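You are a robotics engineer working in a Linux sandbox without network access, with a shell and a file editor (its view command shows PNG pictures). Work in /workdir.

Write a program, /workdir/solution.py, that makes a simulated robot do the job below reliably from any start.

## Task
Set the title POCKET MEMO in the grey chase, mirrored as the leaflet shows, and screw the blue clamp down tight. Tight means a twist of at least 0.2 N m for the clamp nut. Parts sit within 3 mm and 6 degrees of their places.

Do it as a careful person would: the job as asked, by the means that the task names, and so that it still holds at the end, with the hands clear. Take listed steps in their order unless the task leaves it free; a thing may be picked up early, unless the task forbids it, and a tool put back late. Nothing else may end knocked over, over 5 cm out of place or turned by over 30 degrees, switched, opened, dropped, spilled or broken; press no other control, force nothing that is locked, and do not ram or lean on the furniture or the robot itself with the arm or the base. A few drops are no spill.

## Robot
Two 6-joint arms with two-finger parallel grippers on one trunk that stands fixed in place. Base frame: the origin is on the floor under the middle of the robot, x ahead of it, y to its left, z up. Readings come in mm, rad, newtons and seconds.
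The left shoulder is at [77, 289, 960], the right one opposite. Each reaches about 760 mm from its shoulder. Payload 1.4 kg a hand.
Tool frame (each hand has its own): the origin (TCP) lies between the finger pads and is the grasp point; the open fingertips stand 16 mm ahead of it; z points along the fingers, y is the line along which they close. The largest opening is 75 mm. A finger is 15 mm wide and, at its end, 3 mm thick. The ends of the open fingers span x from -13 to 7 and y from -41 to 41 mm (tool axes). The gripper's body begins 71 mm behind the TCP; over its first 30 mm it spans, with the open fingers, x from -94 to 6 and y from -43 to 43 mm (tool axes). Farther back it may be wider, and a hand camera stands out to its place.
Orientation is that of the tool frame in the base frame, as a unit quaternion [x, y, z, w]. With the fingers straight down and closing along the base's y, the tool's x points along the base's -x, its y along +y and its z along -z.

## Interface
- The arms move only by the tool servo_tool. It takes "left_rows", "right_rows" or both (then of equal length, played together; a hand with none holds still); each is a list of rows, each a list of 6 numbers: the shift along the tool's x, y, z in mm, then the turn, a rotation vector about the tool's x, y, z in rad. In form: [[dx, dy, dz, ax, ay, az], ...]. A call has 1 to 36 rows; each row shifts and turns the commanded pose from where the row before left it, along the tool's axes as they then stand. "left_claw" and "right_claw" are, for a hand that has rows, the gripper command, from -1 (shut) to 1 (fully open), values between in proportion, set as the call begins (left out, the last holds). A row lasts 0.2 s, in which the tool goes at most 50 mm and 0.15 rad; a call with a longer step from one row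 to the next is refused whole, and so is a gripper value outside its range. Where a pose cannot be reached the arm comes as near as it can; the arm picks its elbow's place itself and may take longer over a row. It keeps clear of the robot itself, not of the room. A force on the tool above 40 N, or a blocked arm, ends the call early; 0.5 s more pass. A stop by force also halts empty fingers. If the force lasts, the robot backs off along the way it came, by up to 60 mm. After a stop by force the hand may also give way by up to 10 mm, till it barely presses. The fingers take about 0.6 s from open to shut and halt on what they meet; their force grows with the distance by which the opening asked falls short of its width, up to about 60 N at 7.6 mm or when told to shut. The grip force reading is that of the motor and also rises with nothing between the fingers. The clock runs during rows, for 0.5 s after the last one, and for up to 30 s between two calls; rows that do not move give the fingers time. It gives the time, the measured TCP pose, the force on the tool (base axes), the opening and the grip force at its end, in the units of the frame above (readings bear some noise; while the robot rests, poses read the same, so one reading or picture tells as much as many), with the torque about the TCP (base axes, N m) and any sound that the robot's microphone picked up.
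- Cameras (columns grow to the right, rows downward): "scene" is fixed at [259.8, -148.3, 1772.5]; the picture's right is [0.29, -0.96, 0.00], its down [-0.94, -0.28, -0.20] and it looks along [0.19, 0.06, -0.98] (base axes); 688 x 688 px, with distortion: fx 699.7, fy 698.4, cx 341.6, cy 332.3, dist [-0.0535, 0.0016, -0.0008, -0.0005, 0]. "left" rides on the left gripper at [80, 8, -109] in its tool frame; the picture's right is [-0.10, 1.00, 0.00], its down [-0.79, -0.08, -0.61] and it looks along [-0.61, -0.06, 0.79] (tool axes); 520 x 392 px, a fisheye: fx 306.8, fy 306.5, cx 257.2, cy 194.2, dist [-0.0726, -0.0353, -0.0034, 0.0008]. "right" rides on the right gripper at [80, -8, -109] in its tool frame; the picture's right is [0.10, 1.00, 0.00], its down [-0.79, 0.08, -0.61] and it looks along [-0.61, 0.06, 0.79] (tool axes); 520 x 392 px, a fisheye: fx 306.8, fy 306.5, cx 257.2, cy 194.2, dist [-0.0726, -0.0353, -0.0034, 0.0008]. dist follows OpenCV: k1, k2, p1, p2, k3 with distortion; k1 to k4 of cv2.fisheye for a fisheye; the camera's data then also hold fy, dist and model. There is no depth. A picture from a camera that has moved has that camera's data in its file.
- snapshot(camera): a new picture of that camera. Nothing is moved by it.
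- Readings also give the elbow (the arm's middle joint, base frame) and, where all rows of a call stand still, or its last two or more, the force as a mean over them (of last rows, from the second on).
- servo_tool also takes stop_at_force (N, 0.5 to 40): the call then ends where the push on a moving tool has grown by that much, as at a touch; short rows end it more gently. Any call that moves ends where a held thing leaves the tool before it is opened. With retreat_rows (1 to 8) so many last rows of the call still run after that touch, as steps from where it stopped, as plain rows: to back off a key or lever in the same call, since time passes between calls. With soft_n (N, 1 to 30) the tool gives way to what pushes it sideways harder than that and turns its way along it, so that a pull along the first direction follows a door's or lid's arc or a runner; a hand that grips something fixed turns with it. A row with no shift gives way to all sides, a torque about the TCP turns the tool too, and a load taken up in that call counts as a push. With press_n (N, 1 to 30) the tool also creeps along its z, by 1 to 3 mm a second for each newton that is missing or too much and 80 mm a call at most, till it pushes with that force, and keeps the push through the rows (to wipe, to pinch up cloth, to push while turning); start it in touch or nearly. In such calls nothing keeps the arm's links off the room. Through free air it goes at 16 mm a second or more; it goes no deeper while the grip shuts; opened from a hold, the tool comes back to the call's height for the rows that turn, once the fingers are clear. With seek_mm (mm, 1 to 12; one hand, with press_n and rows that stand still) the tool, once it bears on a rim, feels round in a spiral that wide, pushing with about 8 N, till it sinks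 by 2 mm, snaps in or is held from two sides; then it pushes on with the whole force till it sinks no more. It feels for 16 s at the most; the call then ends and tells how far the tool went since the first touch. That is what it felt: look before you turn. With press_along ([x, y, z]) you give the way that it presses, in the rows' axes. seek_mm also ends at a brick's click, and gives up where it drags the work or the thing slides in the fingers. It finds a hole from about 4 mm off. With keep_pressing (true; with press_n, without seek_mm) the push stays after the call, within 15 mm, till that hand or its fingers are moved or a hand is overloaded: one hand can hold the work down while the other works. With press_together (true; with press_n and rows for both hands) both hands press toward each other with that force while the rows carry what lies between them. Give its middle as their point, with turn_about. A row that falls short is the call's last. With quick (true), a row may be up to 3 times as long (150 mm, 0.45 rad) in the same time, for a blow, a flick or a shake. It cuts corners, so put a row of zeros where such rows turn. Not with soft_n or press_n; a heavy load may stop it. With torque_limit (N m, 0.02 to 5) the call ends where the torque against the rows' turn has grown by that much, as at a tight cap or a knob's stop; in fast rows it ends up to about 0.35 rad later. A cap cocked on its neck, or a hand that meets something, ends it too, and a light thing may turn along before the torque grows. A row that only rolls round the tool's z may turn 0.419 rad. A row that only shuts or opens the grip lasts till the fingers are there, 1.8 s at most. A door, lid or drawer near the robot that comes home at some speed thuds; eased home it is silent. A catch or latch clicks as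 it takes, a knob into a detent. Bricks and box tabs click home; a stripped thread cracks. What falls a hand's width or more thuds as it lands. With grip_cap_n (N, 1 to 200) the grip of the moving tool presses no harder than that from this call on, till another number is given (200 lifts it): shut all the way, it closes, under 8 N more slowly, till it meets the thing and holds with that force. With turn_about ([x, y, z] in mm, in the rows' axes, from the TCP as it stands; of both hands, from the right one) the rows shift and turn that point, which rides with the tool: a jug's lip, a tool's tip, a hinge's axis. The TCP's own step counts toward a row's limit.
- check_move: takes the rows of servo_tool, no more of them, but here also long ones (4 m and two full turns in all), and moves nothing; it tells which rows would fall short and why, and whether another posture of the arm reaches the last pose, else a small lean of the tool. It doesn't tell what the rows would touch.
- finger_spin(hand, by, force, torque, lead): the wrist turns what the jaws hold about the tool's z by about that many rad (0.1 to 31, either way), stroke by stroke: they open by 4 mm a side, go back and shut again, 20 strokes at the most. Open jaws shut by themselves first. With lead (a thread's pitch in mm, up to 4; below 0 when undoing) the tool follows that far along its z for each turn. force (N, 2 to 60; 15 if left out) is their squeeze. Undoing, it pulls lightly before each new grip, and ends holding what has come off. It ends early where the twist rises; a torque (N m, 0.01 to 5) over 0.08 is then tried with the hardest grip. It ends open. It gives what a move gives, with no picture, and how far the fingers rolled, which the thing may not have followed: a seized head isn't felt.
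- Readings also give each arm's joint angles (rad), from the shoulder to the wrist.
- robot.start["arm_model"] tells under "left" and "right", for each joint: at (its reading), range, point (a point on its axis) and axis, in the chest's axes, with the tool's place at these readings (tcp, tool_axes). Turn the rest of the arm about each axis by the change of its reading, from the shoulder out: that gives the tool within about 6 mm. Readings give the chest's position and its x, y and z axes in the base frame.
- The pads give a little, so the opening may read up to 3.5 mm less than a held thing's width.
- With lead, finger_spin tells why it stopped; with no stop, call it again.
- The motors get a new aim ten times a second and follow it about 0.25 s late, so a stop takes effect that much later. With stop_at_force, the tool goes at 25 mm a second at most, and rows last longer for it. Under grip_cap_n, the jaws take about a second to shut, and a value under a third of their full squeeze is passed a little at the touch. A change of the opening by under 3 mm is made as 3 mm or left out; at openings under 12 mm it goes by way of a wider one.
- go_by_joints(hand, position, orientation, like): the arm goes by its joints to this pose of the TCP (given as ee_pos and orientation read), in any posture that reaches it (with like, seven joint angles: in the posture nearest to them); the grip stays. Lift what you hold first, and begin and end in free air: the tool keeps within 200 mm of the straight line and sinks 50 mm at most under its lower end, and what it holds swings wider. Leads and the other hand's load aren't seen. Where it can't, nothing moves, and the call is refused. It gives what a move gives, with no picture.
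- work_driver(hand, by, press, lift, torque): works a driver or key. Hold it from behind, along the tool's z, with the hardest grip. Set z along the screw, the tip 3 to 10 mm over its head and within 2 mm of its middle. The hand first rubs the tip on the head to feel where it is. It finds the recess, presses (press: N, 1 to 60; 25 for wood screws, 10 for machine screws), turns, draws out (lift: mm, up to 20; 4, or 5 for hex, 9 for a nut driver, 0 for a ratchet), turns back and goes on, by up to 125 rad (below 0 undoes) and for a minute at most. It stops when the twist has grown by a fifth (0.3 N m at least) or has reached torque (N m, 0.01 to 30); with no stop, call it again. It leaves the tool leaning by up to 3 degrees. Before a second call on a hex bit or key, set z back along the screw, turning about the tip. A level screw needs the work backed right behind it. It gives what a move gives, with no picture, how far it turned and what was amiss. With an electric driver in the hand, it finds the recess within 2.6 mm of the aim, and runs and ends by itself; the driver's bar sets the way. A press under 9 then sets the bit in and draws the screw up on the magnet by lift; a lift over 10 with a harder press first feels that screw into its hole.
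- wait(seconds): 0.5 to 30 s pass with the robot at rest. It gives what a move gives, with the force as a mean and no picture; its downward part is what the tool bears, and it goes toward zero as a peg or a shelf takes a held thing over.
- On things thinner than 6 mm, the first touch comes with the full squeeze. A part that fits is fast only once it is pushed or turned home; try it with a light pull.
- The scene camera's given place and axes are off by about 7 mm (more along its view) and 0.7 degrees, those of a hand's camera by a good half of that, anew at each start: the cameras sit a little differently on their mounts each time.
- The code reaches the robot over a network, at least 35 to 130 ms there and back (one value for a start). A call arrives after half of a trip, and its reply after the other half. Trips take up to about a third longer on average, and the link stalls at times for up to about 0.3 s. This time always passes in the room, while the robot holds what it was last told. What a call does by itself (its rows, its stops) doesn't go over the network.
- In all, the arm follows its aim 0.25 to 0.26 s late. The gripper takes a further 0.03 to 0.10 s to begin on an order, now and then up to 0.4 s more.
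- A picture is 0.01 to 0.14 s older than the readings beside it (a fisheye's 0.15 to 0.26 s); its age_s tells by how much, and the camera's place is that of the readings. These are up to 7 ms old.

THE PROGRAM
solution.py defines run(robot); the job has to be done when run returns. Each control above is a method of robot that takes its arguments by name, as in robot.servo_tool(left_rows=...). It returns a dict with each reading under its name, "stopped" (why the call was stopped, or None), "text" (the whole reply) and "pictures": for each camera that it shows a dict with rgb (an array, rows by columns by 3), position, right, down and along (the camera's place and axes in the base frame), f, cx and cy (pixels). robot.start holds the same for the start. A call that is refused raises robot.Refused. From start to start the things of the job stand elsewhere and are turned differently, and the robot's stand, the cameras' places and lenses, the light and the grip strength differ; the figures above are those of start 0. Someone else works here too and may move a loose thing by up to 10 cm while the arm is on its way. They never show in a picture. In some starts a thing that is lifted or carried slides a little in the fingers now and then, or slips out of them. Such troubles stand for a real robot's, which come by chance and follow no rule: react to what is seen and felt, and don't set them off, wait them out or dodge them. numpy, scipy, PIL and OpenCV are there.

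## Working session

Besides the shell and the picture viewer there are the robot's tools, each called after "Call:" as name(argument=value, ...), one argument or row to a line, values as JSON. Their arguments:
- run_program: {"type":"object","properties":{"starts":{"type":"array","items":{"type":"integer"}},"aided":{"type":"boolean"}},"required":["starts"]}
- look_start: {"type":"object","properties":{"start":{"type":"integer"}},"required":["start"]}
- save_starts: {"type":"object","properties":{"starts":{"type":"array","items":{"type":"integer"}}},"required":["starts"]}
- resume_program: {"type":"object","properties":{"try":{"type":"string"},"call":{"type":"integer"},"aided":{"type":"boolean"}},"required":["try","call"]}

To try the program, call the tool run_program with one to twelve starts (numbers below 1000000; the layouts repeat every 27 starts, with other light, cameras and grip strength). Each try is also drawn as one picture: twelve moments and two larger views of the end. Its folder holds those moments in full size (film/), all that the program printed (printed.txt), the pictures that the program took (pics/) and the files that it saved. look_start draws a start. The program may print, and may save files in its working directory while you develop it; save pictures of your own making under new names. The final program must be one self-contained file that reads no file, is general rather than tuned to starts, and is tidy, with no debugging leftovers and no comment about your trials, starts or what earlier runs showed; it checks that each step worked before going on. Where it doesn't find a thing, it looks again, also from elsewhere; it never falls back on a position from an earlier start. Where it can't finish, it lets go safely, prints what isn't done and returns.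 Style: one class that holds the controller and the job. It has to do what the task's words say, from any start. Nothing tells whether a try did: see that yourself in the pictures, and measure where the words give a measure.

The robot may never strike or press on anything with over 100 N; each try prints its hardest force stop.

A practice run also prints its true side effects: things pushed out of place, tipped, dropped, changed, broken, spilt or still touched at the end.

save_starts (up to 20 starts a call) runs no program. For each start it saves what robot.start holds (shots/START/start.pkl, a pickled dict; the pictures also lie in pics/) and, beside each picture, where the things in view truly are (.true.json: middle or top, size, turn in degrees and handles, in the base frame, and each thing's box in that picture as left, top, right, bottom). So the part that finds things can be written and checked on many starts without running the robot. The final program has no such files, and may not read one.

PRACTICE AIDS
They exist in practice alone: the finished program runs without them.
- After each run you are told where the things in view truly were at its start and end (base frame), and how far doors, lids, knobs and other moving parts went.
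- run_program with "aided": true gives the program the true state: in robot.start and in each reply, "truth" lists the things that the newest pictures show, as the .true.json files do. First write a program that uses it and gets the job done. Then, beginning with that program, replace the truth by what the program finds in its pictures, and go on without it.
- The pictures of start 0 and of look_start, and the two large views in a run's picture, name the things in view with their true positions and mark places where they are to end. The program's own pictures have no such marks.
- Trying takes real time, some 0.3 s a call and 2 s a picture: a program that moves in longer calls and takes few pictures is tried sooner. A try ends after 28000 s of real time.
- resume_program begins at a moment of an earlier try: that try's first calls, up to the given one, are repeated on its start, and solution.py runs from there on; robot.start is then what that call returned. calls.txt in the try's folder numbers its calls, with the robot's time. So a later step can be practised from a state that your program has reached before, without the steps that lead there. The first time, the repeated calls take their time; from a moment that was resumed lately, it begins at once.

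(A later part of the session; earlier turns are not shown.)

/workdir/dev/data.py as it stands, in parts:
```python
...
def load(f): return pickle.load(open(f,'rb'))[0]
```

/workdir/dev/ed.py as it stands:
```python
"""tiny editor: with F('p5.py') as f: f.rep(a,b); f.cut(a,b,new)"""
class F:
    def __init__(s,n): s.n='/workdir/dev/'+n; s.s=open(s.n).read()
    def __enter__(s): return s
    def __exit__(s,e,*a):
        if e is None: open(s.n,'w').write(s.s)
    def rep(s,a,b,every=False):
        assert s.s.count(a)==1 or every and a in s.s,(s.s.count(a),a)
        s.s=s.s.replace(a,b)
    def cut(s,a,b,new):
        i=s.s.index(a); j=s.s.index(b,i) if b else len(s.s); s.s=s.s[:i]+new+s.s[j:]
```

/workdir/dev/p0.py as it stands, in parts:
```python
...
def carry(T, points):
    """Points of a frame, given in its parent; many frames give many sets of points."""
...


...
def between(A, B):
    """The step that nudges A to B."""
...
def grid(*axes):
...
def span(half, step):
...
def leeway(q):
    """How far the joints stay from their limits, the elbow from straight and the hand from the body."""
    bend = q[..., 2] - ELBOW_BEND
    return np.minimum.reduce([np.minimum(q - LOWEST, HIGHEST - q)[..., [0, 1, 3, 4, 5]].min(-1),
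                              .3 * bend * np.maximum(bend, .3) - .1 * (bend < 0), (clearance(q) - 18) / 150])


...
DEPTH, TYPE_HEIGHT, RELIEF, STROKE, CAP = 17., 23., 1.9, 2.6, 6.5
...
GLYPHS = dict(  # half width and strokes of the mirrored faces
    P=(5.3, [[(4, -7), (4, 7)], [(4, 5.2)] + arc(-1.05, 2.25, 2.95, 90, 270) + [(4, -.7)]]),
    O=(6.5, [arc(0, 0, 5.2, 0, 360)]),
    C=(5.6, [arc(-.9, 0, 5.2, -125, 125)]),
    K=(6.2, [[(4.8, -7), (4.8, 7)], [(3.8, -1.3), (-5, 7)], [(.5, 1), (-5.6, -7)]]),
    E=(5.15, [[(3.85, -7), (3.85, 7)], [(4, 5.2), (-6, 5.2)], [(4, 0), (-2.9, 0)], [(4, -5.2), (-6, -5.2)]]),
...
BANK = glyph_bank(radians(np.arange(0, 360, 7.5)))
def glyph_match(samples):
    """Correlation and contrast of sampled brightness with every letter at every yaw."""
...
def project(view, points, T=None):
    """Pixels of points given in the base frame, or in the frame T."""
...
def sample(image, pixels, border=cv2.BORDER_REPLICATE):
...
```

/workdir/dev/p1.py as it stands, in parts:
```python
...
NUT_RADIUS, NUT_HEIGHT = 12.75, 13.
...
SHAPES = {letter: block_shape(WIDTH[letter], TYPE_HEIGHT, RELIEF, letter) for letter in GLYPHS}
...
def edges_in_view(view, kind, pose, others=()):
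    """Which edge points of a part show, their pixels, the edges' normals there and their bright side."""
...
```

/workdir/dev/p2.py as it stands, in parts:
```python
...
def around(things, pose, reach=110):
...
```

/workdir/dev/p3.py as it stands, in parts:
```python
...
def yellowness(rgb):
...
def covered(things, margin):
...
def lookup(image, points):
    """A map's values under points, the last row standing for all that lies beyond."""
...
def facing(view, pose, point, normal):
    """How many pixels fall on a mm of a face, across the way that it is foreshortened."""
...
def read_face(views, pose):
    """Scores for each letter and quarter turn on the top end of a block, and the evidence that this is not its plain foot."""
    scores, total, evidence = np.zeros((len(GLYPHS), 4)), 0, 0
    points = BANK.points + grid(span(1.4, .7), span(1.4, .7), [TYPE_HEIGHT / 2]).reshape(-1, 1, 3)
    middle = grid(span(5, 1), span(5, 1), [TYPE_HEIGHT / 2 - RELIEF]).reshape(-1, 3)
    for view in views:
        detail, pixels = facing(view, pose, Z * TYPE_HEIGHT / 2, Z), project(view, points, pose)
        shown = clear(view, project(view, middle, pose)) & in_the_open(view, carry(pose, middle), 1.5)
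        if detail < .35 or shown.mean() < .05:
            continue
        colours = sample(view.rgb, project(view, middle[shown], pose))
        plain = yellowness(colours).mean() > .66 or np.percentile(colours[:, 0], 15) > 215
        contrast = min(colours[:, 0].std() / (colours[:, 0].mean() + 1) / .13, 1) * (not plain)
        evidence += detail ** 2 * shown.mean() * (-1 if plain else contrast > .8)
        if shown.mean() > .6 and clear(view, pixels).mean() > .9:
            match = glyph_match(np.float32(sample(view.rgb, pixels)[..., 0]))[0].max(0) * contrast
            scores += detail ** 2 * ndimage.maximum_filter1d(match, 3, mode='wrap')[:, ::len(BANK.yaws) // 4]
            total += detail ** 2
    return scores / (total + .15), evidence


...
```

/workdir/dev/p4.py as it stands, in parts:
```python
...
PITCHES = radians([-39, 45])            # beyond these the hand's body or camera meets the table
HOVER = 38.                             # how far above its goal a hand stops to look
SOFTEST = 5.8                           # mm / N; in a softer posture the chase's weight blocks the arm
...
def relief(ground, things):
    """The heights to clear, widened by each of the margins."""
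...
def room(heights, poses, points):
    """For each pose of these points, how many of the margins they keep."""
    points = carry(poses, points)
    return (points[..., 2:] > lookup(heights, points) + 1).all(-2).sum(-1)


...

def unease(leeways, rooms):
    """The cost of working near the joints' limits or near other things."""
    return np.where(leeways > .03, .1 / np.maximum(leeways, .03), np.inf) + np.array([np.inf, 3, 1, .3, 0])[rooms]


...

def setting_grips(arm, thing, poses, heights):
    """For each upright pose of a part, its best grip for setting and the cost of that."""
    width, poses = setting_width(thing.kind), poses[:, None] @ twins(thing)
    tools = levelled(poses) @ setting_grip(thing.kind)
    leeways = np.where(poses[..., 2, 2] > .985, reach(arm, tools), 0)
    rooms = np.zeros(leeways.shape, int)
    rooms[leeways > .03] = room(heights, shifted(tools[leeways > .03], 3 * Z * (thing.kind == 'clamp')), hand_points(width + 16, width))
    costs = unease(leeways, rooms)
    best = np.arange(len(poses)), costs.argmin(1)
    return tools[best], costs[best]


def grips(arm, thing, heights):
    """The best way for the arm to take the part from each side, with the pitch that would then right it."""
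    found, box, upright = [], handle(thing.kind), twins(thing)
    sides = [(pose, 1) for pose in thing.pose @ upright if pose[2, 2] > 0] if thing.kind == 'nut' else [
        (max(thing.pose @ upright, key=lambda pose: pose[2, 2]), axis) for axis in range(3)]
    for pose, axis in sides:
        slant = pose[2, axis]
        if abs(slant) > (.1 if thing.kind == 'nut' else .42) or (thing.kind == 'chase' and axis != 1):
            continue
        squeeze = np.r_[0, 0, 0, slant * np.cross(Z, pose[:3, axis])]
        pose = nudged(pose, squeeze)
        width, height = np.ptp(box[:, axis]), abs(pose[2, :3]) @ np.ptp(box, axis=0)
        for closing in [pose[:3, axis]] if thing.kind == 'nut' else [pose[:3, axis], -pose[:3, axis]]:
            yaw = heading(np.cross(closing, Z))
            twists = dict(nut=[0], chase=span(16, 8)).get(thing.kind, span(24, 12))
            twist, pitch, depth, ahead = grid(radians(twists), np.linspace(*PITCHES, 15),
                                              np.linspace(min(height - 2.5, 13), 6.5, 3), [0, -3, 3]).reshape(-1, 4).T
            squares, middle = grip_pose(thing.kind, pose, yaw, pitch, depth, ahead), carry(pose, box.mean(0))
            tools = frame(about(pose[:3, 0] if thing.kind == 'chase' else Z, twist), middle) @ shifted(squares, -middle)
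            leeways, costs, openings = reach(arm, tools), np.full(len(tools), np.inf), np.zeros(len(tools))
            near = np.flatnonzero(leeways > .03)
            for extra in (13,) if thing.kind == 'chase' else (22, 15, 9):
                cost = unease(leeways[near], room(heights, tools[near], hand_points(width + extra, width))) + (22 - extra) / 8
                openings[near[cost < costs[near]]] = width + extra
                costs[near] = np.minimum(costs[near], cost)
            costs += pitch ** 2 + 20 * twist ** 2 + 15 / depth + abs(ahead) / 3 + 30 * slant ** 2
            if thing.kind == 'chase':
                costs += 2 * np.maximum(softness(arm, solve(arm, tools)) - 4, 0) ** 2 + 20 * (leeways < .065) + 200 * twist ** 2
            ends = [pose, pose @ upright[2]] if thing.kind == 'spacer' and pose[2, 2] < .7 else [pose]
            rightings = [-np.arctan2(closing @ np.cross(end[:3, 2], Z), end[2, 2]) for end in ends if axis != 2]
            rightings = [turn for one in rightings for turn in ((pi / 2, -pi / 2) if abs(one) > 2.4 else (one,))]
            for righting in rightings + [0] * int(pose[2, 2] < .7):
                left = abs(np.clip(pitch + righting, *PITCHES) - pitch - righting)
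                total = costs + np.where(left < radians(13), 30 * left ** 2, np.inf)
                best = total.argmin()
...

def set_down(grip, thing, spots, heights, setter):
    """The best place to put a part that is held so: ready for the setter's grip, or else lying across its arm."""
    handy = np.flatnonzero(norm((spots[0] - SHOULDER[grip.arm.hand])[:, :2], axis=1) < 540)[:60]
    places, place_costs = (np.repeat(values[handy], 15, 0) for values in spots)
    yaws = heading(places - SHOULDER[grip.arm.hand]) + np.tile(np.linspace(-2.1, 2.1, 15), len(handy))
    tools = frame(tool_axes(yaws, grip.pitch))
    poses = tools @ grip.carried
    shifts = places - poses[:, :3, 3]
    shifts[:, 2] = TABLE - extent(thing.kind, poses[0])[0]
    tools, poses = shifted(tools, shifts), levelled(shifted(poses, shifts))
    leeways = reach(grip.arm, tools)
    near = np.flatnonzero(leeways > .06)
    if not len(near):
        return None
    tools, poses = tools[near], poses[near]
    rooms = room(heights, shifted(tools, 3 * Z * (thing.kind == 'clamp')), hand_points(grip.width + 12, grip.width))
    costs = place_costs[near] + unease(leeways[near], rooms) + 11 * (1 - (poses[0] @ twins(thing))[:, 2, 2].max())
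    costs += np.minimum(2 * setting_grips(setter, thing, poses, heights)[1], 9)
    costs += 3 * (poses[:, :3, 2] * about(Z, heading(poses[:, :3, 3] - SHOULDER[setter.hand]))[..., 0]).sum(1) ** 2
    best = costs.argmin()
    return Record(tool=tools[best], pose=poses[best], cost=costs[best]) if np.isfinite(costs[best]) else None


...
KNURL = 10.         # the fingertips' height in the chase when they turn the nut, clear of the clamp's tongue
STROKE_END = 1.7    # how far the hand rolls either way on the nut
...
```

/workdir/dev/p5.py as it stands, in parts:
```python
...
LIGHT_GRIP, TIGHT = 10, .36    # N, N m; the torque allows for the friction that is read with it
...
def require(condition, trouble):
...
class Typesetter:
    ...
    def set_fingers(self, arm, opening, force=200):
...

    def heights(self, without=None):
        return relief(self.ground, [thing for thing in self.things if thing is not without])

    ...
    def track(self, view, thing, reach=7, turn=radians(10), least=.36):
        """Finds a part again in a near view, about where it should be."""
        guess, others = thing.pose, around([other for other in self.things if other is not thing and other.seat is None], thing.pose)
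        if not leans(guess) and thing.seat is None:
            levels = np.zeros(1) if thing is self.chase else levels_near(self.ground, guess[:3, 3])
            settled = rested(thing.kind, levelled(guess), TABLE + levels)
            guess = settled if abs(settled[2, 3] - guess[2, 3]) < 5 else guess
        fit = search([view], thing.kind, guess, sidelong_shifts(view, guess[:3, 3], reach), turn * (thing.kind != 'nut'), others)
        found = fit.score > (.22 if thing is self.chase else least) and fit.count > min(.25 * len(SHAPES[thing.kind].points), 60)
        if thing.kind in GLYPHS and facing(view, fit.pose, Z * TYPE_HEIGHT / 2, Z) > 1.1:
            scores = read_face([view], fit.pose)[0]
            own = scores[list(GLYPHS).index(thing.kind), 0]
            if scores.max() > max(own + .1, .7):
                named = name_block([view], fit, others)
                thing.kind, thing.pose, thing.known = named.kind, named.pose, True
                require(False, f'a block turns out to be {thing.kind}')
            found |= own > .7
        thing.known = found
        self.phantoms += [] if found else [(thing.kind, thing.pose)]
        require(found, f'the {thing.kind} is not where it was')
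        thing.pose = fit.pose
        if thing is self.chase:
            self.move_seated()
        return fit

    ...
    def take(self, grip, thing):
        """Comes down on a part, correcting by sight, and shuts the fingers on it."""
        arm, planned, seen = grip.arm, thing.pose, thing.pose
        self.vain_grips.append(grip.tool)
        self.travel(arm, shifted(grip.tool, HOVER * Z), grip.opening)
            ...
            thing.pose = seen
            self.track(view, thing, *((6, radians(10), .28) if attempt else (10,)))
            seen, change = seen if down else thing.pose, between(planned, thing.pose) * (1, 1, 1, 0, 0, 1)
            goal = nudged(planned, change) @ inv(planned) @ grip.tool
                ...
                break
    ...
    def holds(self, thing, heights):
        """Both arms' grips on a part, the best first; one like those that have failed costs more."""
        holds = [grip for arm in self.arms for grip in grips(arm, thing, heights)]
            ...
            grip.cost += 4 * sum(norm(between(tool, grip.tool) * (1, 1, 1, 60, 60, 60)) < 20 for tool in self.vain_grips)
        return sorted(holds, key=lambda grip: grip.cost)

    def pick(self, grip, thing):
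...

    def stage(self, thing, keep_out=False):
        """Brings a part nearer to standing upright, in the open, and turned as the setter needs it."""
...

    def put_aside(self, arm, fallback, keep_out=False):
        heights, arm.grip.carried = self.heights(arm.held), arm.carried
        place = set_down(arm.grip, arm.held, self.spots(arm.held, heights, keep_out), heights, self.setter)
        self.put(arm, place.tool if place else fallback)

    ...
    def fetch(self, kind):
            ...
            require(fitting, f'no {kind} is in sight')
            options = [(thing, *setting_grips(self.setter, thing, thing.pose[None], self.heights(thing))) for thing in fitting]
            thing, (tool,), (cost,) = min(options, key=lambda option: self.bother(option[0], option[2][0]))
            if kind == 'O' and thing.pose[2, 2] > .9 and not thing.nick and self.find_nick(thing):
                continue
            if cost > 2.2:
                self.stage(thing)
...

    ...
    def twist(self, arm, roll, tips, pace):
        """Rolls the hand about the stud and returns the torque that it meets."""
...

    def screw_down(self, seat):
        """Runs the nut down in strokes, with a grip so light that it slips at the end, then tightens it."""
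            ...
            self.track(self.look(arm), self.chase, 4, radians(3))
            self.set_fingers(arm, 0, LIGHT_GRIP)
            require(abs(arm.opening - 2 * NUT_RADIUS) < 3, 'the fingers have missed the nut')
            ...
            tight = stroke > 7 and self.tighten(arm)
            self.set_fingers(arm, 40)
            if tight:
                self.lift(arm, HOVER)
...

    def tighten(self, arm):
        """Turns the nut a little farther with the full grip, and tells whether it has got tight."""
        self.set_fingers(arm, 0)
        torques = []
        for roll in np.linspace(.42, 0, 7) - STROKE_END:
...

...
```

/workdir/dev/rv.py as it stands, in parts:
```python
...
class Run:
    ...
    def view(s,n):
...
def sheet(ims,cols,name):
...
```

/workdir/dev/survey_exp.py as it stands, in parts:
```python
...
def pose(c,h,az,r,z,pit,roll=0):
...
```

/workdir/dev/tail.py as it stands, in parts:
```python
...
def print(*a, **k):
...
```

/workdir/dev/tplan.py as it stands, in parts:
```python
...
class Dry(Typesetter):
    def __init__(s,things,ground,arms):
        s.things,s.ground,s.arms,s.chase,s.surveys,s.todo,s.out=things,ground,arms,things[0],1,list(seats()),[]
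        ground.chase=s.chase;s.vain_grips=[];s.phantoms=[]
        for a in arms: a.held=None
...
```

View /workdir/v/r.png

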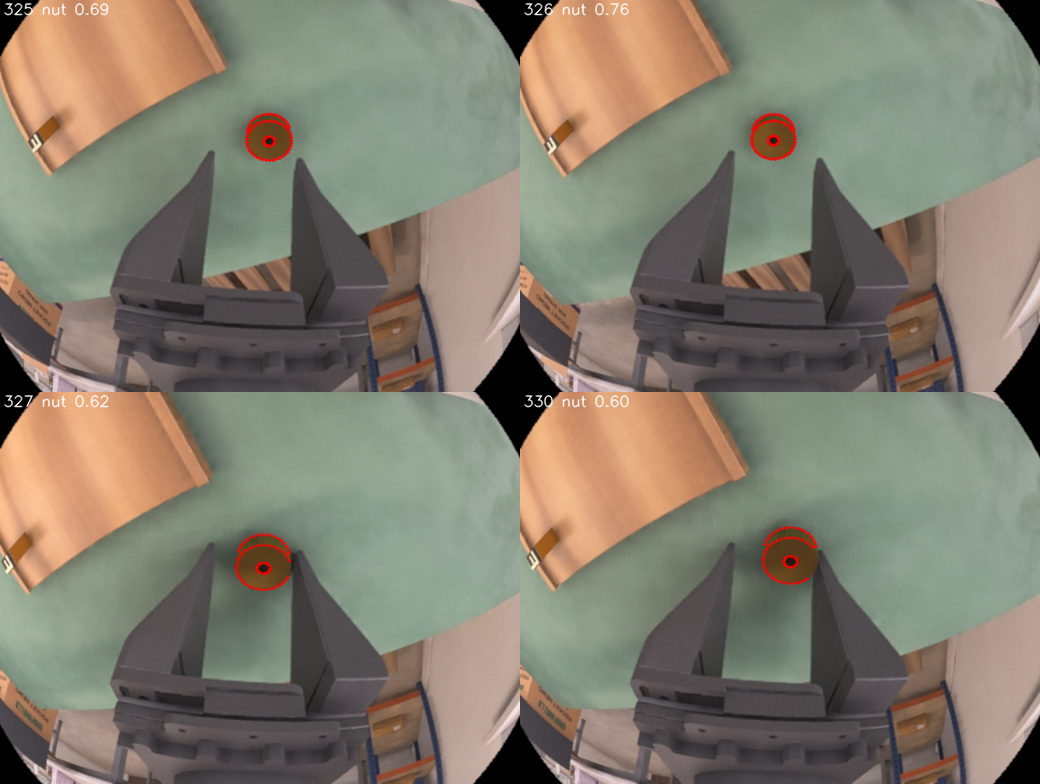

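```bash
cd /workdir/dev; ./d 032 1 168 171; echo; ./d 032 22 33 38; echo;  ./d 032 22 234 237; echo; ./d 032 21 24 32; echo;  ./d 032 21 76 81; echo; ./d 032 2 | grep "TROUBLE\|SAYS\|====\|find_all"; tail -3 ../runs/032*_start2/dev.txt | cut -c1-200; ./d 032 21 | grep "TROUBLE\|SAYS\|====\|find_all"
```

```text
1085 p168 check_grip 0.59/126 w27.8 at [16.7 -0.1 4.3] pitch 12.9 T:cla [-0.6 -3.5 -4.1] y-133 t10
1085 p168 track chase 0.46/502 (306.8 -39.1 754.3 y-133.3 t0.2) T:cha [ 2.2 -0.9 0.7] y-133 t0
1085 p168 sight [-43.7 0.3 62.7|-0.4 1.1 0.6]
1087 p168 glide miss [-0.2 -1.2 -2.9|-0.3 0.2 0.1] load 0.8
1087 p168 steer to [-40.5 0. 29. ] lack [ 1. 0.7 -2.8]
1088 p169 check_grip 0.60/126 w27.8 at [16.7 -0.1 4.7] pitch 12.8 T:cla [-0.9 -3.2 -1.9] y-134 t11
1088 p169 track chase 0.39/507 (306.8 -39.5 753.5 y-132.5 t0.3) T:cha [ 2.2 -0.5 1.5] y-133 t0
1088 p169 sight [-41.5 -0.2 32.6|0.2 0.7 -0.9]
1104 p169 SAYS servo_tool {'press_n': 4, 'seek_mm': 5} the right tool went since the first touch: [1.8, 2.0, -13.6]|stopped in row 2 (right hand): it sank and bears again
1106 p170 check_grip 0.45/103 w27.8 at [17.2 0.1 2.7] pitch 13.4 T:cla [ 0.4 -4.3 -5.2] y-135 t12
1106 p170 track chase 0.38/413 (306.3 -38.7 755.1 y-132.6 t0.3) T:cha [ 2.7 -1.3 -0.1] y-133 t0
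1106 p170 sight [-44.1 -0.9 21.0|1.5 -0.6 -1.4]
1109 p170 glide miss [-4.6 -5.1 2.5|-1.2 1.2 -0.0] load 0.8
1112 p171 check_grip 0.56/128 w27.8 at [16.6 -0.1 2.2] pitch 18.5 T:cla [-1.3 -3.8 -6.3] y-133 t12
1112 p171 track chase 0.44/531 (306.9 -39.6 754.5 y-133.3 t0.2) T:cha [ 2.1 -0.4 0.5] y-133 t0
1112 p171 sight [-39.5 -0.8 61.8|-0.3 4.6 0.6]
1112 p171 TROUBLE a place is out of reach lastfit 0.44/531
1112 p171 PRINT Looking again: a place is out of reach
1114 p171 put (334.2 -237.2 762.3 y127.3 t0.0)

145 p033 track chase 0.42/304 (456.9 89.1 752.1 y-89.5 t0.5) T:cha [ 0.1 -3.1 2.9] y-89 t0
151 p033 glide miss [4.4 0.2 5.2|-0.0 -1.0 -0.1] load 13.5
152 p033 glide miss [2.8 0.4 1.3|0.1 -0.5 0.2] load 14.9
164 p033 glide miss [1.7 -1.6 -9.1|-0.0 -0.6 0.2] load 15.3
170 p033 glide miss [0.2 0.5 0.6|0.1 0.1 0.0]
171 p034 track chase 0.47/320 (308.6 32.0 754.2 y144.3 t0.7) T:cha [0.4 1. 0.8] y144 t0
171 p034 fill P ======== call 109
179 p035 track block 0.43/77 (310.6 -206.1 748.4 y27.6 t90.0) T:p [ 0.4 0.1 -0.4] y27 t90
179 p035 identify P
179 p035 take P right (310.4 -205.9 748.8 y27.5 t89.8) tool (307.2 -194.6 768.2 y-74.5 t39.0) open 34 cost 8.5 call 114
189 p036 track P 0.77/51 (309.7 -204.0 748.3 y27.1 t89.9) T:p [ 1.3 -2. -0.3] y27 t90
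191 p036 glide miss [-1.4 -3.3 -0.8|-0.9 0.6 0.1]
192 p037 track P 0.58/59 (309.7 -204.0 748.3 y27.3 t90.0) T:p [ 1.3 -2. -0.3] y27 t90
194 p037 glide miss [2.5 2.5 0.9|0.5 -0.3 0.1]
196 p037 glide miss [-0.2 -1.1 1.0|-0.3 0.1 0.2]
197 p038 track P 0.57/60 (310.0 -204.8 748.3 y26.2 t90.0) T:p [ 1. -1.2 -0.3] y27 t90
203 p038 TROUBLE the fingers have missed the P lastfit 0.57/60
203 p038 PRINT Looking again: the fingers have missed the P
208 p038 glide miss [-0.7 -0.3 0.6|0.2 -0.2 -0.3]

1241 p236 find_all call 846
1241 p236 fill M ======== call 846
1281 p237 TROUBLE the block is not where it was lastfit 0.29/75
1281 p237 PRINT Looking again: the block is not where it was
1286 p237 glide miss [0.2 -0.1 -0.3|0.0 -0.1 -0.0]

51 p024 find_all call 56
51 p024 take T left (360.3 150.4 751.4 y-92.0 t0.1) tool (362.0 150.4 766.9 y178.0 t9.0) open 34 cost 1.3 call 56
91 p025 track T 0.64/113 (361.3 150.6 751.7 y-91.7 t0.1) T:t [-1.3 1.4 0.3] y-92 t0
93 p025 glide miss [2.5 -1.1 0.3|-0.2 -0.0 -0.1]
94 p026 track T 0.61/114 (360.3 150.7 751.4 y-91.7 t0.1) T:t [-0.3 1.3 0.6] y-92 t0
97 p026 glide miss [0.1 -0.7 1.3|-0.0 -0.2 -0.2] load 0.4
98 p027 check_grip 0.65/53 w11.2 at [-2.2 0.1 15.1] pitch 9.3 T:t [ 0.2 1.6 -1.6] y-92 t1
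98 p027 put (352.1 251.8 766.8 y153.5 t9.0)
102 p028 check_grip 0.68/53 w11.2 at [-2.2 0.1 15.1] pitch 9.2 T:t [-0. 2. -0.8] y-117 t0
104 p028 glide miss [1.7 -0.1 -0.5|0.1 -0.3 0.0] load 0.4
109 p028 glide miss [-3.1 1.1 0.6|0.1 0.4 -0.3]
110 p029 track T 0.64/113 (350.3 251.6 751.6 y-116.7 t0.1) T:t [-0.3 2.4 0.4] y-117 t0
110 p029 move_chase lift 43 to (362.6 115.7 772.4 y160.5 t15.0)
110 p029 take chase right (465.6 23.7 752.7 y-90.1 t0.4) tool (465.6 12.8 772.4 y-90.1 t15.0) open 25 cost 4.0 call 78
121 p030 track chase 0.23/343 (454.8 42.2 754.6 y-90.2 t0.8)
123 p030 glide miss [3.1 0.1 2.8|0.4 -0.6 -0.1]
124 p031 track chase 0.26/361 (445.8 48.9 752.9 y-90.0 t0.3)
126 p031 glide miss [1.2 1.7 3.2|0.2 -0.5 0.1]
127 p032 TROUBLE the chase is not where it was lastfit 0.22/353
127 p032 PRINT Looking again: the chase is not where it was
132 p032 glide miss [0.3 -0.1 0.4|0.1 -0.1 0.0]

376 p076 track O 0.69/64 (649.6 -94.4 750.7 y35.5 t0.1) T:o [2.4 1.4 1.3] y35 t0
379 p076 glide miss [2.3 0.8 3.5|0.2 -0.5 0.1] load 0.4
380 p077 check_grip 0.66/35 w16.0 at [ 2.7 0. 16. ] pitch -45.1 T:o [ 1.3 0.9 -0.7] y33 t1
380 p077 put (300.4 -36.3 764.8 y-62.2 t45.0)
386 p078 check_grip 0.71/35 w16.0 at [ 2.9 0. 15.8] pitch -45.1 T:o [ 0.9 2.6 -0.8] y118 t1
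389 p078 glide miss [0.5 1.4 -1.8|0.1 0.2 -0.1] load 0.4
393 p078 glide miss [2.3 1.4 2.3|0.2 -0.4 -0.0]
394 p079 track O 0.64/112 (295.4 -29.1 752.4 y118.1 t0.1) T:o [ 0.6 2.1 -0.4] y118 t0
394 p079 take O left (295.4 -29.1 752.4 y118.1 t0.0) tool (296.3 -30.8 769.6 y118.1 t0.0) open 32 cost 0.0 call 263
405 p080 track O 0.70/120 (296.3 -30.8 751.8 y118.9 t0.2) T:o [-0.3 3.8 0.2] y118 t0
408 p080 glide miss [-0.6 0.7 -0.1|0.3 0.1 -0.1]
409 p081 TROUBLE a block turns out to be C lastfit 0.70/126
409 p081 PRINT Looking again: a block turns out to be C
414 p081 glide miss [0.9 -0.5 0.3|-0.2 -0.1 -0.0]

51 p024 find_all call 56
112 p027 fill P ======== call 76
184 p038 fill O ======== call 127
254 p049 fill C ======== call 179
270 p052 SAYS servo_tool stopped in row 9 (right hand): the held thing left the tool; the commanded pose is now the measured one
271 p052 TROUBLE stopped in row 9 (right hand): the held thing left the tool; the commanded pose is now the measured one lastfit 0.71/115
349 p079 find_all call 266
349 p079 fill C ======== call 266
421 p084 fill K ======== call 293
486 p095 fill E ======== call 343
555 p106 fill T ======== call 395
613 p116 fill spacer ======== call 442
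679 p126 fill M ======== call 489
745 p136 fill E ======== call 536
830 p150 fill M ======== call 598
883 p160 SAYS servo_tool stopped in row 9 (right hand): the held thing left the tool; the commanded pose is now the measured one
885 p160 TROUBLE stopped in row 9 (right hand): the held thing left the tool; the commanded pose is now the measured one lastfit 0.67/149
961 p187 find_all call 713
961 p187 fill M ======== call 713
1067 p198 fill O ======== call 765
1146 p210 fill spacer ======== call 821
1209 p220 fill clamp ======== call 869
1276 p230 SAYS servo_tool {'press_n': 4, 'seek_mm': 5} the right tool went since the first touch: [0.8, 0.0, 0.3]
1285 p232 fill nut ======== call 920
 1285 p232   track clamp 0.67/146 (331.7 0.8 765.6 y-133.6 t0.6) T:line cla [-0.7 -0.8 -1.6] y-133 t0
 1285 p232  confirm clamp OFF [-1.8 0.4 0.0|0.0 0.0 0.0]
 1285 p232 fill nut ======== call 920
51 p024 find_all call 56
127 p032 TROUBLE the chase is not where it was lastfit 0.22/353
204 p058 find_all call 159
277 p061 fill P ======== call 180
353 p072 fill O ======== call 233
409 p081 TROUBLE a block turns out to be C lastfit 0.70/126
```

```bash
cd /workdir/dev; python3 - <<'E'
import cv2,glob,numpy as np,os
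d=glob.glob('/workdir/runs/032*_start21')[0]
fs=sorted([f for f in glob.glob(d+'/pics/*.png') if not os.path.basename(f).startswith('000_')],key=lambda f:int(os.path.basename(f).split('_')[0]))
ims=[cv2.imread(fs[n-1]) for n in (30,80,81)]
ims=[ims[0]]+[cv2.resize(i[90:221,170:344],(520,392),interpolation=cv2.INTER_CUBIC) for i in ims[1:]]
cv2.imwrite('/workdir/v/r.png',np.hstack(ims))
E
cat ../runs/03[12]*/dev.txt | grep "track chase" | awk '{s=$5; split(s,a,"/"); b=int(a[1]*25)/25; t=($0~/T:type/)?"ok":"no"; h[b" "t]++} END{for(k in h) print k,h[k]}' | sort | paste -sd' '
```

```text
0.2 no 1 0.24 no 1 0.28 ok 3 0.32 ok 69 0.36 ok 203 0.4 ok 298 0.44 ok 247 0.48 ok 104 0.52 ok 24 0.56 ok 1
```

View /workdir/v/r.png

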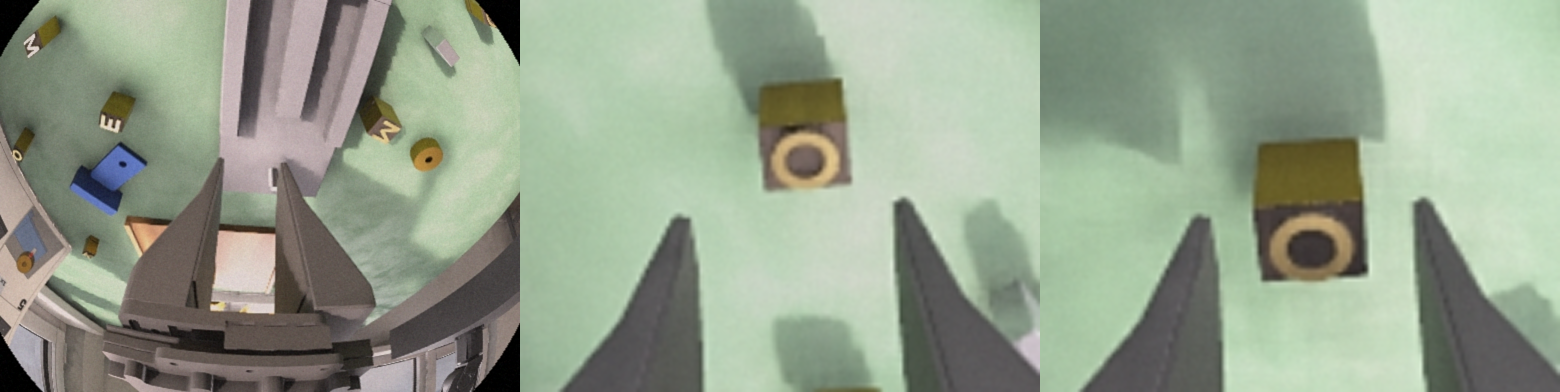

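```bash
cd /workdir/dev; cat > e.py <<'E'
from rv import *
out=[]
for d in sorted(glob.glob('/workdir/runs/03[12]*/log.pkl')):
    R=Run(os.path.dirname(d))
    for n,F in R.fits.items():
        for f in F:
            if f.kind in GLYPHS and n in R.views:
                v=R.view(n)
                det=facing(v,f.pose,Z*TYPE_HEIGHT/2,Z)
                if det>1.1:
                    s=read_face([v],f.pose)[0]
                    if s.max()>0: out.append((d[14:26],n,f.kind,det,s,f.pose,sample(v.rgb,project(v,grid(span(10,.5),span(10,.5),[TYPE_HEIGHT/2])[:,:,0],f.pose))))
pickle.dump(out,open('faces.pkl','wb'))
K=list(GLYPHS)
for k in 'POCKETM':
    o=[x for x in out if x[2]==k];own=np.array([x[4][K.index(k)].max() if k=='O' else x[4][K.index(k),0] for x in o]);own0=np.array([x[4][K.index(k),0] for x in o])
    oth=np.array([np.delete(x[4],K.index(k),0).max() for x in o]);who=[K[np.where(np.arange(9)==K.index(k),-1,x[4].max(1)).argmax()] for x in o]
    print(k,len(o),'own',np.percentile(own,[0,2,10,50]),'lead',np.percentile(own-oth,[0,2,10,50,90]),'lead0',np.percentile(own0-oth,[0,2,10]),max(set(who),key=who.count))
E
python3 e.py
```

```text
P 94 own [0.05 0.16 0.72 0.88] lead [-0.33 -0.19  0.02  0.11  0.13] lead0 [-0.33 -0.19  0.02] F
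O 176 own [0.05 0.56 0.75 0.88] lead [-0.17 -0.05  0.05  0.14  0.16] lead0 [-0.17 -0.05  0.05] C
C 81 own [0.26 0.55 0.69 0.87] lead [-0.05  0.03  0.07  0.13  0.19] lead0 [-0.05  0.03  0.07] O
K 103 own [0.14 0.54 0.78 0.88] lead [-0.09  0.07  0.24  0.31  0.35] lead0 [-0.09  0.07  0.24] F
E 135 own [0.03 0.22 0.68 0.87] lead [-0.38 -0.15  0.05  0.21  0.24] lead0 [-0.38 -0.15  0.05] F
T 75 own [0.6  0.62 0.68 0.87] lead [-0.01  0.04  0.12  0.24  0.36] lead0 [-0.01  0.04  0.12] F
M 136 own [0.33 0.77 0.82 0.9 ] lead [-0.07  0.23  0.32  0.36  0.38] lead0 [-0.07  0.23  0.32] K
```

```bash
cd /workdir/dev; cat > e.py <<'E'
from rv import *
out=pickle.load(open('faces.pkl','rb'));K=list(GLYPHS)
def lead(x): k=K.index(x[2]);return x[4][k,0]-np.delete(x[4],k,0).max()
out.sort(key=lead);ims=[]
for x in out[:32]:
    im=cv2.resize(x[6][...,::-1],None,fx=4,fy=4,interpolation=cv2.INTER_CUBIC);k=K.index(x[2])
    cv2.putText(im,'%s %d d%.1f'%(x[0][:3]+x[0][9:],x[1],x[3]),(2,12),0,.4,(0,0,255),1);cv2.putText(im,'%s %.2f %s %.2f'%(x[2],x[4][k,0],K[x[4].max(1).argmax()],x[4].max()),(2,158),0,.45,(0,0,255),1);ims.append(im)
sheet(ims,8,'r')
E
python3 e.py
```

```text
(no output)
```

View /workdir/v/r.png

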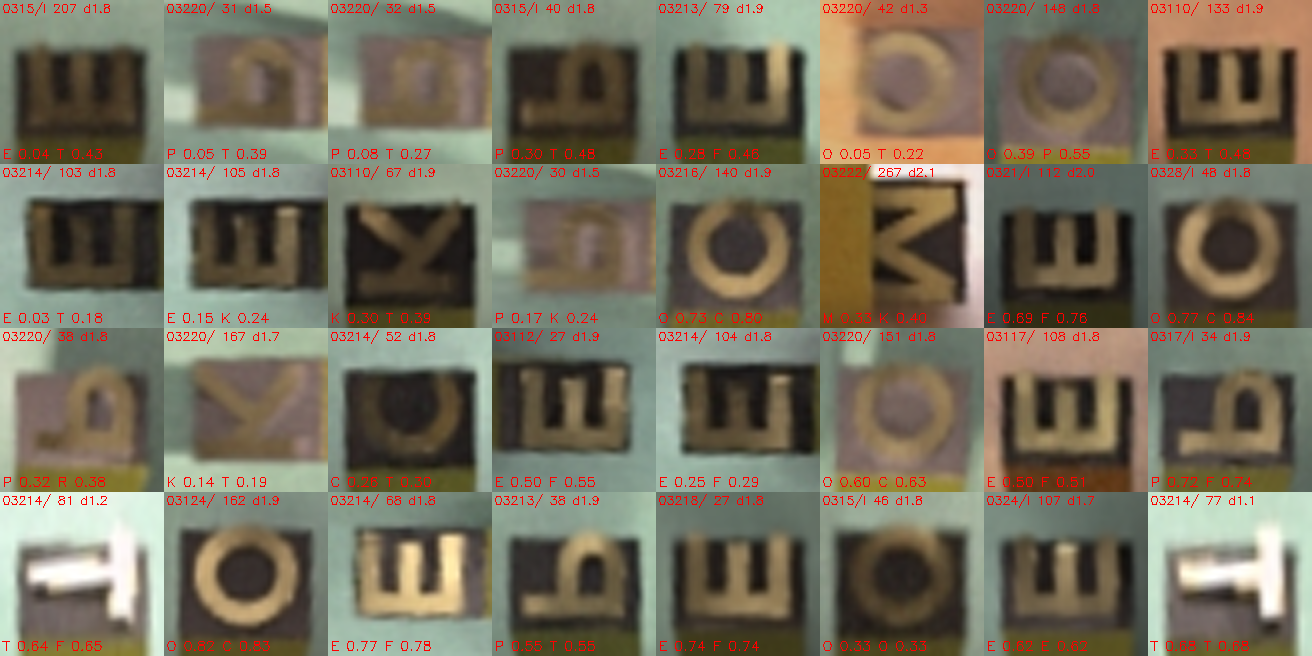

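```bash
cd /workdir/dev; cat > e.py <<'E'
from rv import *
out=pickle.load(open('faces.pkl','rb'));K=list(GLYPHS)
pts=BANK.points[:,:2]+grid(span(1.4,.7),span(1.4,.7)).reshape(-1,1,2)
def rd(ch):
    m=glyph_match(sample(np.float32(ch),((pts+10)*2)[...,::-1]))[0].max(0)
    return ndimage.maximum_filter1d(m,3,mode='wrap')[:,::12]
S={}
for name,fn in dict(red=lambda im:im[...,0],yel=lambda im:100*yellowness(im),rb=lambda im:np.float32(im[...,0])-im[...,2],mix=lambda im:100*(np.log(im[...,0]+10.)+yellowness(im)),rg=lambda im:100*(2*np.log(im[...,0]+10.)-1.5*np.log(im[...,2]+10.))).items():
    S[name]=[rd(fn(x[6])) for x in out]
S['max']=[np.maximum(a,b) for a,b in zip(S['red'],S['rb'])]
S['max2']=[np.maximum(a,b) for a,b in zip(S['red'],S['mix'])]
for name,ss in S.items():
    own=np.array([s[K.index(x[2]),0] for s,x in zip(ss,out)]);oth=np.array([np.delete(s,K.index(x[2]),0).max() for s,x in zip(ss,out)])
    print(name,'own',np.percentile(own,[0,2,10,50]),'lead',np.percentile(own-oth,[0,1,2,10,50]),'wrong',(own<oth).sum(),'worst hi',(own-oth)[oth>.7].min())
E
python3 e.py
```

```text
red own [0.04 0.37 0.78 0.93] lead [-0.4  -0.15 -0.07  0.08  0.18] wrong 29 worst hi -0.075139284
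yel own [-0.37 -0.16  0.1   0.57] lead [-0.65 -0.61 -0.58 -0.41 -0.01] wrong 419 worst hi -0.33678174
rb own [-0.35  0.    0.33  0.91] lead [-0.7  -0.54 -0.44 -0.2   0.13] wrong 207 worst hi -0.10834408
mix own [0.18 0.56 0.82 0.93] lead [-0.29 -0.01  0.02  0.1   0.2 ] wrong 10 worst hi -0.043509662
rg own [-0.26  0.25  0.67  0.9 ] lead [-0.6  -0.25 -0.11  0.05  0.15] wrong 39 worst hi -0.022381425
max own [0.13 0.71 0.88 0.95] lead [-0.23  0.02  0.04  0.11  0.2 ] wrong 6 worst hi -0.015346944
max2 own [0.18 0.65 0.85 0.94] lead [-0.18  0.01  0.03  0.1   0.2 ] wrong 6 worst hi -0.043509662
```

```bash
cd /workdir/dev; sed -n 120,242p p1.py
```

```text
        shown &= ~blocked(SHAPES[other.kind].boxes, carry(T, eye), carry(T, model.points))
    pixels, ahead, lighter = project(view, model.points + .1 * np.stack([0 * model.along, model.along, model.bright]), pose)
    length = norm(ahead - pixels, axis=1)
    shown &= clear(view, pixels) & (length > .03)
    normals = (ahead - pixels)[shown, ::-1] * (-1, 1) / length[shown, None]
    return shown, pixels[shown], normals, np.sign(((lighter - pixels)[shown] * normals).sum(1))


def edge_field(view):
    """Edge strength, with the doubled direction of the gradient as its phase."""
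    if view.field is None:
        smooth = cv2.GaussianBlur(view.tone, (0, 0), .7)
        gradient = (cv2.Sobel(smooth, cv2.CV_32F, 1, 0) + 1j * cv2.Sobel(smooth, cv2.CV_32F, 0, 1)) / 8
        doubled = (gradient ** 2).sum(2)
        field = doubled / (abs(doubled) + 50) * view.free
        field = np.float32(np.dstack([field.real, field.imag]))
        view.field = field - cv2.GaussianBlur(field, (0, 0), 4)
    return view.field


def sweep(views, kind, pose, turns, shifts, others=(), every=1, axis=Z):
    """Edge support for a part turned about the axis and shifted: its sum, and the points that count."""
    total, count = np.zeros((2, len(turns), len(shifts)))
    for view in views:
        for i, turn in enumerate(turns):
            turned = nudged(pose, np.r_[0, 0, 0, turn * axis])
            shown, pixels, normals, _ = edges_in_view(view, kind, turned, others)
            if shown.sum() < 8:
                continue
            points = carry(turned, SHAPES[kind].points[shown][::every])
            pixels, normals = pixels[::every], normals[::every]
            slopes = project(view, points + np.eye(3)[:, None]) - pixels
            found = sample(edge_field(view), pixels + np.tensordot(shifts, slopes, 1), cv2.BORDER_CONSTANT)
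            phase = np.stack([normals[:, 0] ** 2 - normals[:, 1] ** 2, 2 * normals.prod(1)], 1)
            total[i] += found.reshape(len(shifts), -1) @ np.float32(phase.ravel())
            count[i] += len(pixels)
    return total, count


def nearest_edges(view, pixels, normals, bright, reach):
    """Offsets along the normals to the likeliest edge, and its steepness."""
    steps = span(reach + 1, .5)
    places = pixels[:, None] + normals[:, None] * steps[:, None]
    profile = sum(sample(view.tone, places + (normals[:, None, ::-1] * (side, -side))) for side in (-1, 0, 1)) / 3
    change = profile[:, 2:] - profile[:, :-2]
    slope = np.where(bright[:, None] == 0, norm(change, axis=2), np.maximum(change.sum(2) * bright[:, None], 0) / 1.7)
    before, at, after = slope[:, :-2], slope[:, 1:-1], slope[:, 2:]
    merit = np.sqrt(at) * ((at >= before) & (at >= after)) * np.exp(-(steps[2:-2] / reach) ** 2)
    best = np.arange(len(pixels)), merit.argmax(1)
    vertex = (before - after)[best] / np.minimum((before - 2 * at + after)[best], -1e-6) / 4
    return steps[2:-2][best[1]] + np.clip(vertex, -.5, .5), at[best] * (merit[best] > 0)


def misfit(mark, pose):
    """How far the marked edges lie from the part at this pose, and how that changes with a nudge."""
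    points = carry(pose, mark.points)
    pixels = project(mark.view, points + np.array([0 * X, X, Y, Z])[:, None] * .1)
    push = ((pixels[1:] - pixels[0]) * mark.normals).sum(2).T / .1
    return ((mark.pixels - pixels[0]) * mark.normals).sum(1), np.hstack([push, np.cross(points - pose[:3, 3], push)])


def refine(views, kind, guess, spread, others=(), reaches=(3, 2, 2, 1.5)):
    """Fits a part's edges in the views; spread holds the likely nudges of the guess as its columns."""
    amounts, pose, marks = np.zeros(spread.shape[1]), guess, []
    for reach in reaches:
        marks = []
        for view in views:
            shown, pixels, normals, bright = edges_in_view(view, kind, pose, others)
            if shown.sum() >= 12:
                offsets, slope = nearest_edges(view, pixels, normals, bright, reach)
                marks.append(Record(view=view, shown=shown, points=SHAPES[kind].points[shown], normals=normals,
                                    pixels=pixels + normals * offsets[:, None], strength=slope ** 2 / (slope ** 2 + 30)))
        if not marks:
            return Record(kind=kind, pose=guess, marks=[], score=0, count=0)
        linear, start = [misfit(mark, pose) for mark in marks], amounts
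        for _ in range(4):
            matrix, vector = np.eye(len(amounts)), 0
            for mark, (gap, change) in zip(marks, linear):
                change = change @ spread
                mark.weights = mark.strength / (1 + ((gap - change @ (amounts - start)) / (.45 * reach)) ** 2) ** 2
                weighted = change.T * mark.weights * min(.7, 50 / (mark.weights.sum() + 1e-9))
                matrix, vector = matrix + weighted @ change, vector + weighted @ (gap + change @ start)
            amounts = np.linalg.solve(matrix, vector)
        pose = nudged(guess, spread @ amounts)
    weights = np.concatenate([mark.weights for mark in marks])
    return Record(kind=kind, pose=pose, marks=marks, score=weights.mean(), count=len(weights))


def loose(across, height, tilt, turn):
    """The spread of a pose: mm across and in height, degrees of tilt and of turn."""
    return np.diag([across, across, height, *radians([tilt, tilt, turn])])


# ---------------------------------------------------------------- the hands' true places

# Likely size of an arm's errors: six joint zeros, two wrist flexes, the shoulder's place and lean.
ERRORS = np.array([.003, .003, .003, .04, .025, .03, .009, .005, 2, 2, 2, .003, .003])


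def true_tool(hand, q, errors):
    """Where the tool truly is when the joints stand at q."""
    tilt = q[..., 1:4].sum(-1)
    wrist = about(Z, q[..., 0]) @ about(Y, tilt - pi)
    weight = (np.cross(Z, forward(hand, q)[..., :3, :3] @ (TCP - (35, 0, 90)))[..., None, :] @ wrist)[..., 0, :]
    loads = np.stack([(weight[..., 1] + WRIST * np.sin(tilt)) / 150, weight[..., 0] / 80], -1)
    shoulder = (np.sin(q[..., 1]) + np.sin(q[..., 1] + q[..., 2] - ELBOW_BEND) + loads[..., 0] / 2) / 2
    q = q + errors[..., :6]
    q[..., 0] -= .26 * errors[..., 4]    # the readings are zeroed at the fingertips, so wrist errors come offset
    q[..., 1] += .011 * shoulder
    q[..., 2] += .0034
    q[..., 3:5] += (errors[..., 6:8] + (.024, .012)) * loads
    place = SHOULDER[hand] + errors[..., 8:11] + 238 * errors[..., 3:4] * X - Z
    lean = rot((errors[..., 11:] - (0, .013)) @ np.eye(3)[:2])
    return frame(lean, place) @ shifted(forward(hand, q), -SHOULDER[hand])


def solve(arm, T):
    """The joints that truly bring the arm's tool to the pose; they are beyond their limits where none do."""
    q = inverse(arm.hand, T)
    for _ in range(4):
        q = np.clip(q, LOWEST, HIGHEST)
        q = inverse(arm.hand, T @ inv(true_tool(arm.hand, q, arm.errors)) @ forward(arm.hand, q))
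    return q
```

```bash
cd /workdir/dev; cat > a.py <<'E'
from ed import F
with F('p0.py') as f:
    f.rep('.3 * bend * np.maximum(bend, .3)','.3 * bend * np.maximum(bend, .4)')
with F('p3.py') as f:
    f.rep('''            match = glyph_match(np.float32(sample(view.rgb, pixels)[..., 0]))[0].max(0) * contrast
''','''            red, _, blue = np.float32(sample(view.rgb, pixels)).transpose(2, 0, 1)
            match = glyph_match(np.vstack([red, red - blue]))[0].max(0) * contrast
''')
with F('p4.py') as f:
    f.rep('''    points = carry(poses, points)
    return (points[..., 2:] > lookup(heights, points) + 1).all(-2).sum(-1)
''','''    batches = (carry(batch, points) for batch in np.array_split(poses, len(poses) // 200 + 1))
    return np.concatenate([(batch[..., 2:] > lookup(heights, batch) + 1).all(1).sum(1) for batch in batches])
''')
    f.rep('''def unease(leeways, rooms):''','''def futility(tools, failed):
    """The cost of grips that are like some that have failed."""
    return sum(3 * (norm(between(tool, tools) * (1, 1, 1, 90, 90, 90), axis=-1) < 15) for tool in failed)


def unease(leeways, rooms):''')
    f.rep('def setting_grips(arm, thing, poses, heights):','def setting_grips(arm, thing, poses, heights, failed):')
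    f.rep('''    costs = unease(leeways, rooms)
''','''    costs = unease(leeways, rooms) + futility(tools, failed)
''')
    f.rep('def grips(arm, thing, heights):','def grips(arm, thing, heights, failed):')
    f.rep('''np.linspace(*PITCHES, 15),
                                              np.linspace(min(height - 2.5, 13), 6.5, 3), [0, -3, 3])''','''[*np.linspace(*PITCHES, 15), STRETCH],
                                              np.linspace(min(height - 2.5, 13), 6.5, 3), [0, -3, 3, -7])''')
    f.rep('''            costs += pitch ** 2 + 20 * twist ** 2 + 15 / depth + abs(ahead) / 3 + 30 * slant ** 2
''','''            costs += pitch ** 2 + 3 * (pitch == STRETCH) + 20 * twist ** 2 + 15 / depth + ahead ** 2 / 9 + 30 * slant ** 2
            costs += futility(tools, failed)
''')
    f.rep('''HOVER = 38. ''','''STRETCH = radians(51)                   # the pitch that is still possible where nothing else reaches
HOVER = 38. ''')
    f.rep('def set_down(grip, thing, spots, heights, setter):','def set_down(grip, thing, spots, heights, setter, failed):')
    f.rep('setting_grips(setter, thing, poses, heights)[1]','setting_grips(setter, thing, poses, heights, failed)[1]')
with F('p5.py') as f:
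    f.rep('''        found = fit.score > (.22 if thing is self.chase else least) and fit.count > min(.25 * len(SHAPES[thing.kind].points), 60)
''','''        found = fit.score * min(fit.count / 42, 1) ** .5 > (.27 if thing is self.chase else least)
''')
    f.rep('max(own + .1, .7)','max(own + .1, .8)')
    f.rep('''            self.track(view, thing, *((6, radians(10), .28) if attempt else (10,)))
''','''            if not down or edges_in_view(view, thing.kind, seen, around(self.things, seen))[0].sum() > 25:
                self.track(view, thing, *((6, radians(10), .28) if attempt else (10,)))
''')
    f.cut('''        """Both arms' grips on a part, the best first; one''','''        return sorted(holds''','''        """Both arms' grips on a part, the best first."""
        holds = [grip for arm in self.arms for grip in grips(arm, thing, heights, self.vain_grips)]
''')
    f.rep('''    def heights(self, without=None):
        return relief(self.ground, [thing for thing in self.things if thing is not without])''','''    def heights(self, *without):
        return relief(self.ground, [thing for thing in self.things if all(thing is not other for other in without)])''')
    f.cut('''    def stage(self, thing, keep_out=False):''','''    def put_aside''','''    def plan_staging(self, thing, keep_out):
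        """The best grip on a part with the place to put it; None if no hand gets at it."""
        heights, best = self.heights(thing), None
        spots = self.spots(thing, heights, keep_out)
        for grip in self.holds(thing, heights):
            if best and grip.cost > best.total - 1.5:
                break
            place = set_down(grip, thing, spots, heights, self.setter, self.vain_grips)
            if place and (not best or grip.cost + place.cost < best.total):
                best = Record(thing=thing, grip=grip, place=place, total=grip.cost + place.cost, keep_out=keep_out)
        return best

    def stage(self, thing, keep_out=False):
        """Brings a part nearer to standing upright, in the open, and turned as the setter needs it, or makes room for that."""
        plan = self.plan_staging(thing, keep_out)
        for other in around(self.things[1:], thing.pose, 180):
            movable = other.seat is None and other.kind not in ('R', 'F', 'block')
            if not plan and movable and self.holds(thing, self.heights(thing, other)):
                plan = self.plan_staging(other, keep_out | covered([thing, other], 50))
        self.phantoms += [] if plan else [(thing.kind, thing.pose)]
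        require(plan, f'no hand gets at the {thing.kind}')
        self.pick(plan.grip, plan.thing)
        self.put_aside(plan.grip.arm, plan.place.tool, plan.keep_out)

''')
    f.rep('''self.spots(arm.held, heights, keep_out), heights, self.setter)''','''self.spots(arm.held, heights, keep_out), heights, self.setter, self.vain_grips)''')
    f.rep('''            options = [(thing, *setting_grips(self.setter, thing, thing.pose[None], self.heights(thing))) for thing in fitting]
''','''            options = [(thing, *setting_grips(self.setter, thing, thing.pose[None], self.heights(thing), self.vain_grips))
                       for thing in fitting]
''')
    f.rep('if cost > 2.2:','if cost > 1.6:')
    f.cut('''            self.set_fingers(arm, 0, LIGHT_GRIP)''','''            self.set_fingers(arm, 40)
            if tight''','''            self.grip_nut(arm, LIGHT_GRIP)
            self.twist(arm, -STROKE_END + .5 * (stroke > 7), KNURL - 1.5, .11)
            tight = (stroke > 7 or arm.opening < NUT_RADIUS) and self.tighten(arm)
''')
    f.rep('''        """Turns the nut a little farther with the full grip, and tells whether it has got tight."""
        self.set_fingers(arm, 0)
''','''        """Turns the nut a little farther with a new, full grip, and tells whether it has got tight."""
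        self.set_fingers(arm, 40)
        self.twist(arm, .5 - STROKE_END, KNURL - 1.5, .13)
        self.grip_nut(arm, 200)
''')
    f.rep('''    def screw_down(self, seat):''','''    def grip_nut(self, arm, force):
        self.set_fingers(arm, 0, force)
        require(abs(arm.opening - 2 * NUT_RADIUS) < 3, 'the fingers have missed the nut')

    def screw_down(self, seat):''')
E
python3 a.py; grep -n "room(" p*.py | cut -c1-170; sed -i "s/ground.chase=s.chase;s.vain_grips=\[\]/ground.chase=s.chase;s.vain_grips=[]/" tplan.py
```

```text
p4.py:57:def room(heights, poses, points):
p4.py:112:    rooms[leeways > .03] = room(heights, shifted(tools[leeways > .03], 3 * Z * (thing.kind == 'clamp')), hand_points(width + 16, width))
p4.py:140:                cost = unease(leeways[near], room(heights, tools[near], hand_points(width + extra, width))) + (22 - extra) / 8
p4.py:186:    rooms = room(heights, shifted(tools, 3 * Z * (thing.kind == 'clamp')), hand_points(grip.width + 12, grip.width))
p5.py:200:            rooms = room(heights, shifted(poses, -np.minimum(away / 3, 12)[:, None] * Z), points)
p5.py:571:        rooms = room(self.heights(), shifted(tools, -8 * Z), hand_points(75, 75))
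```

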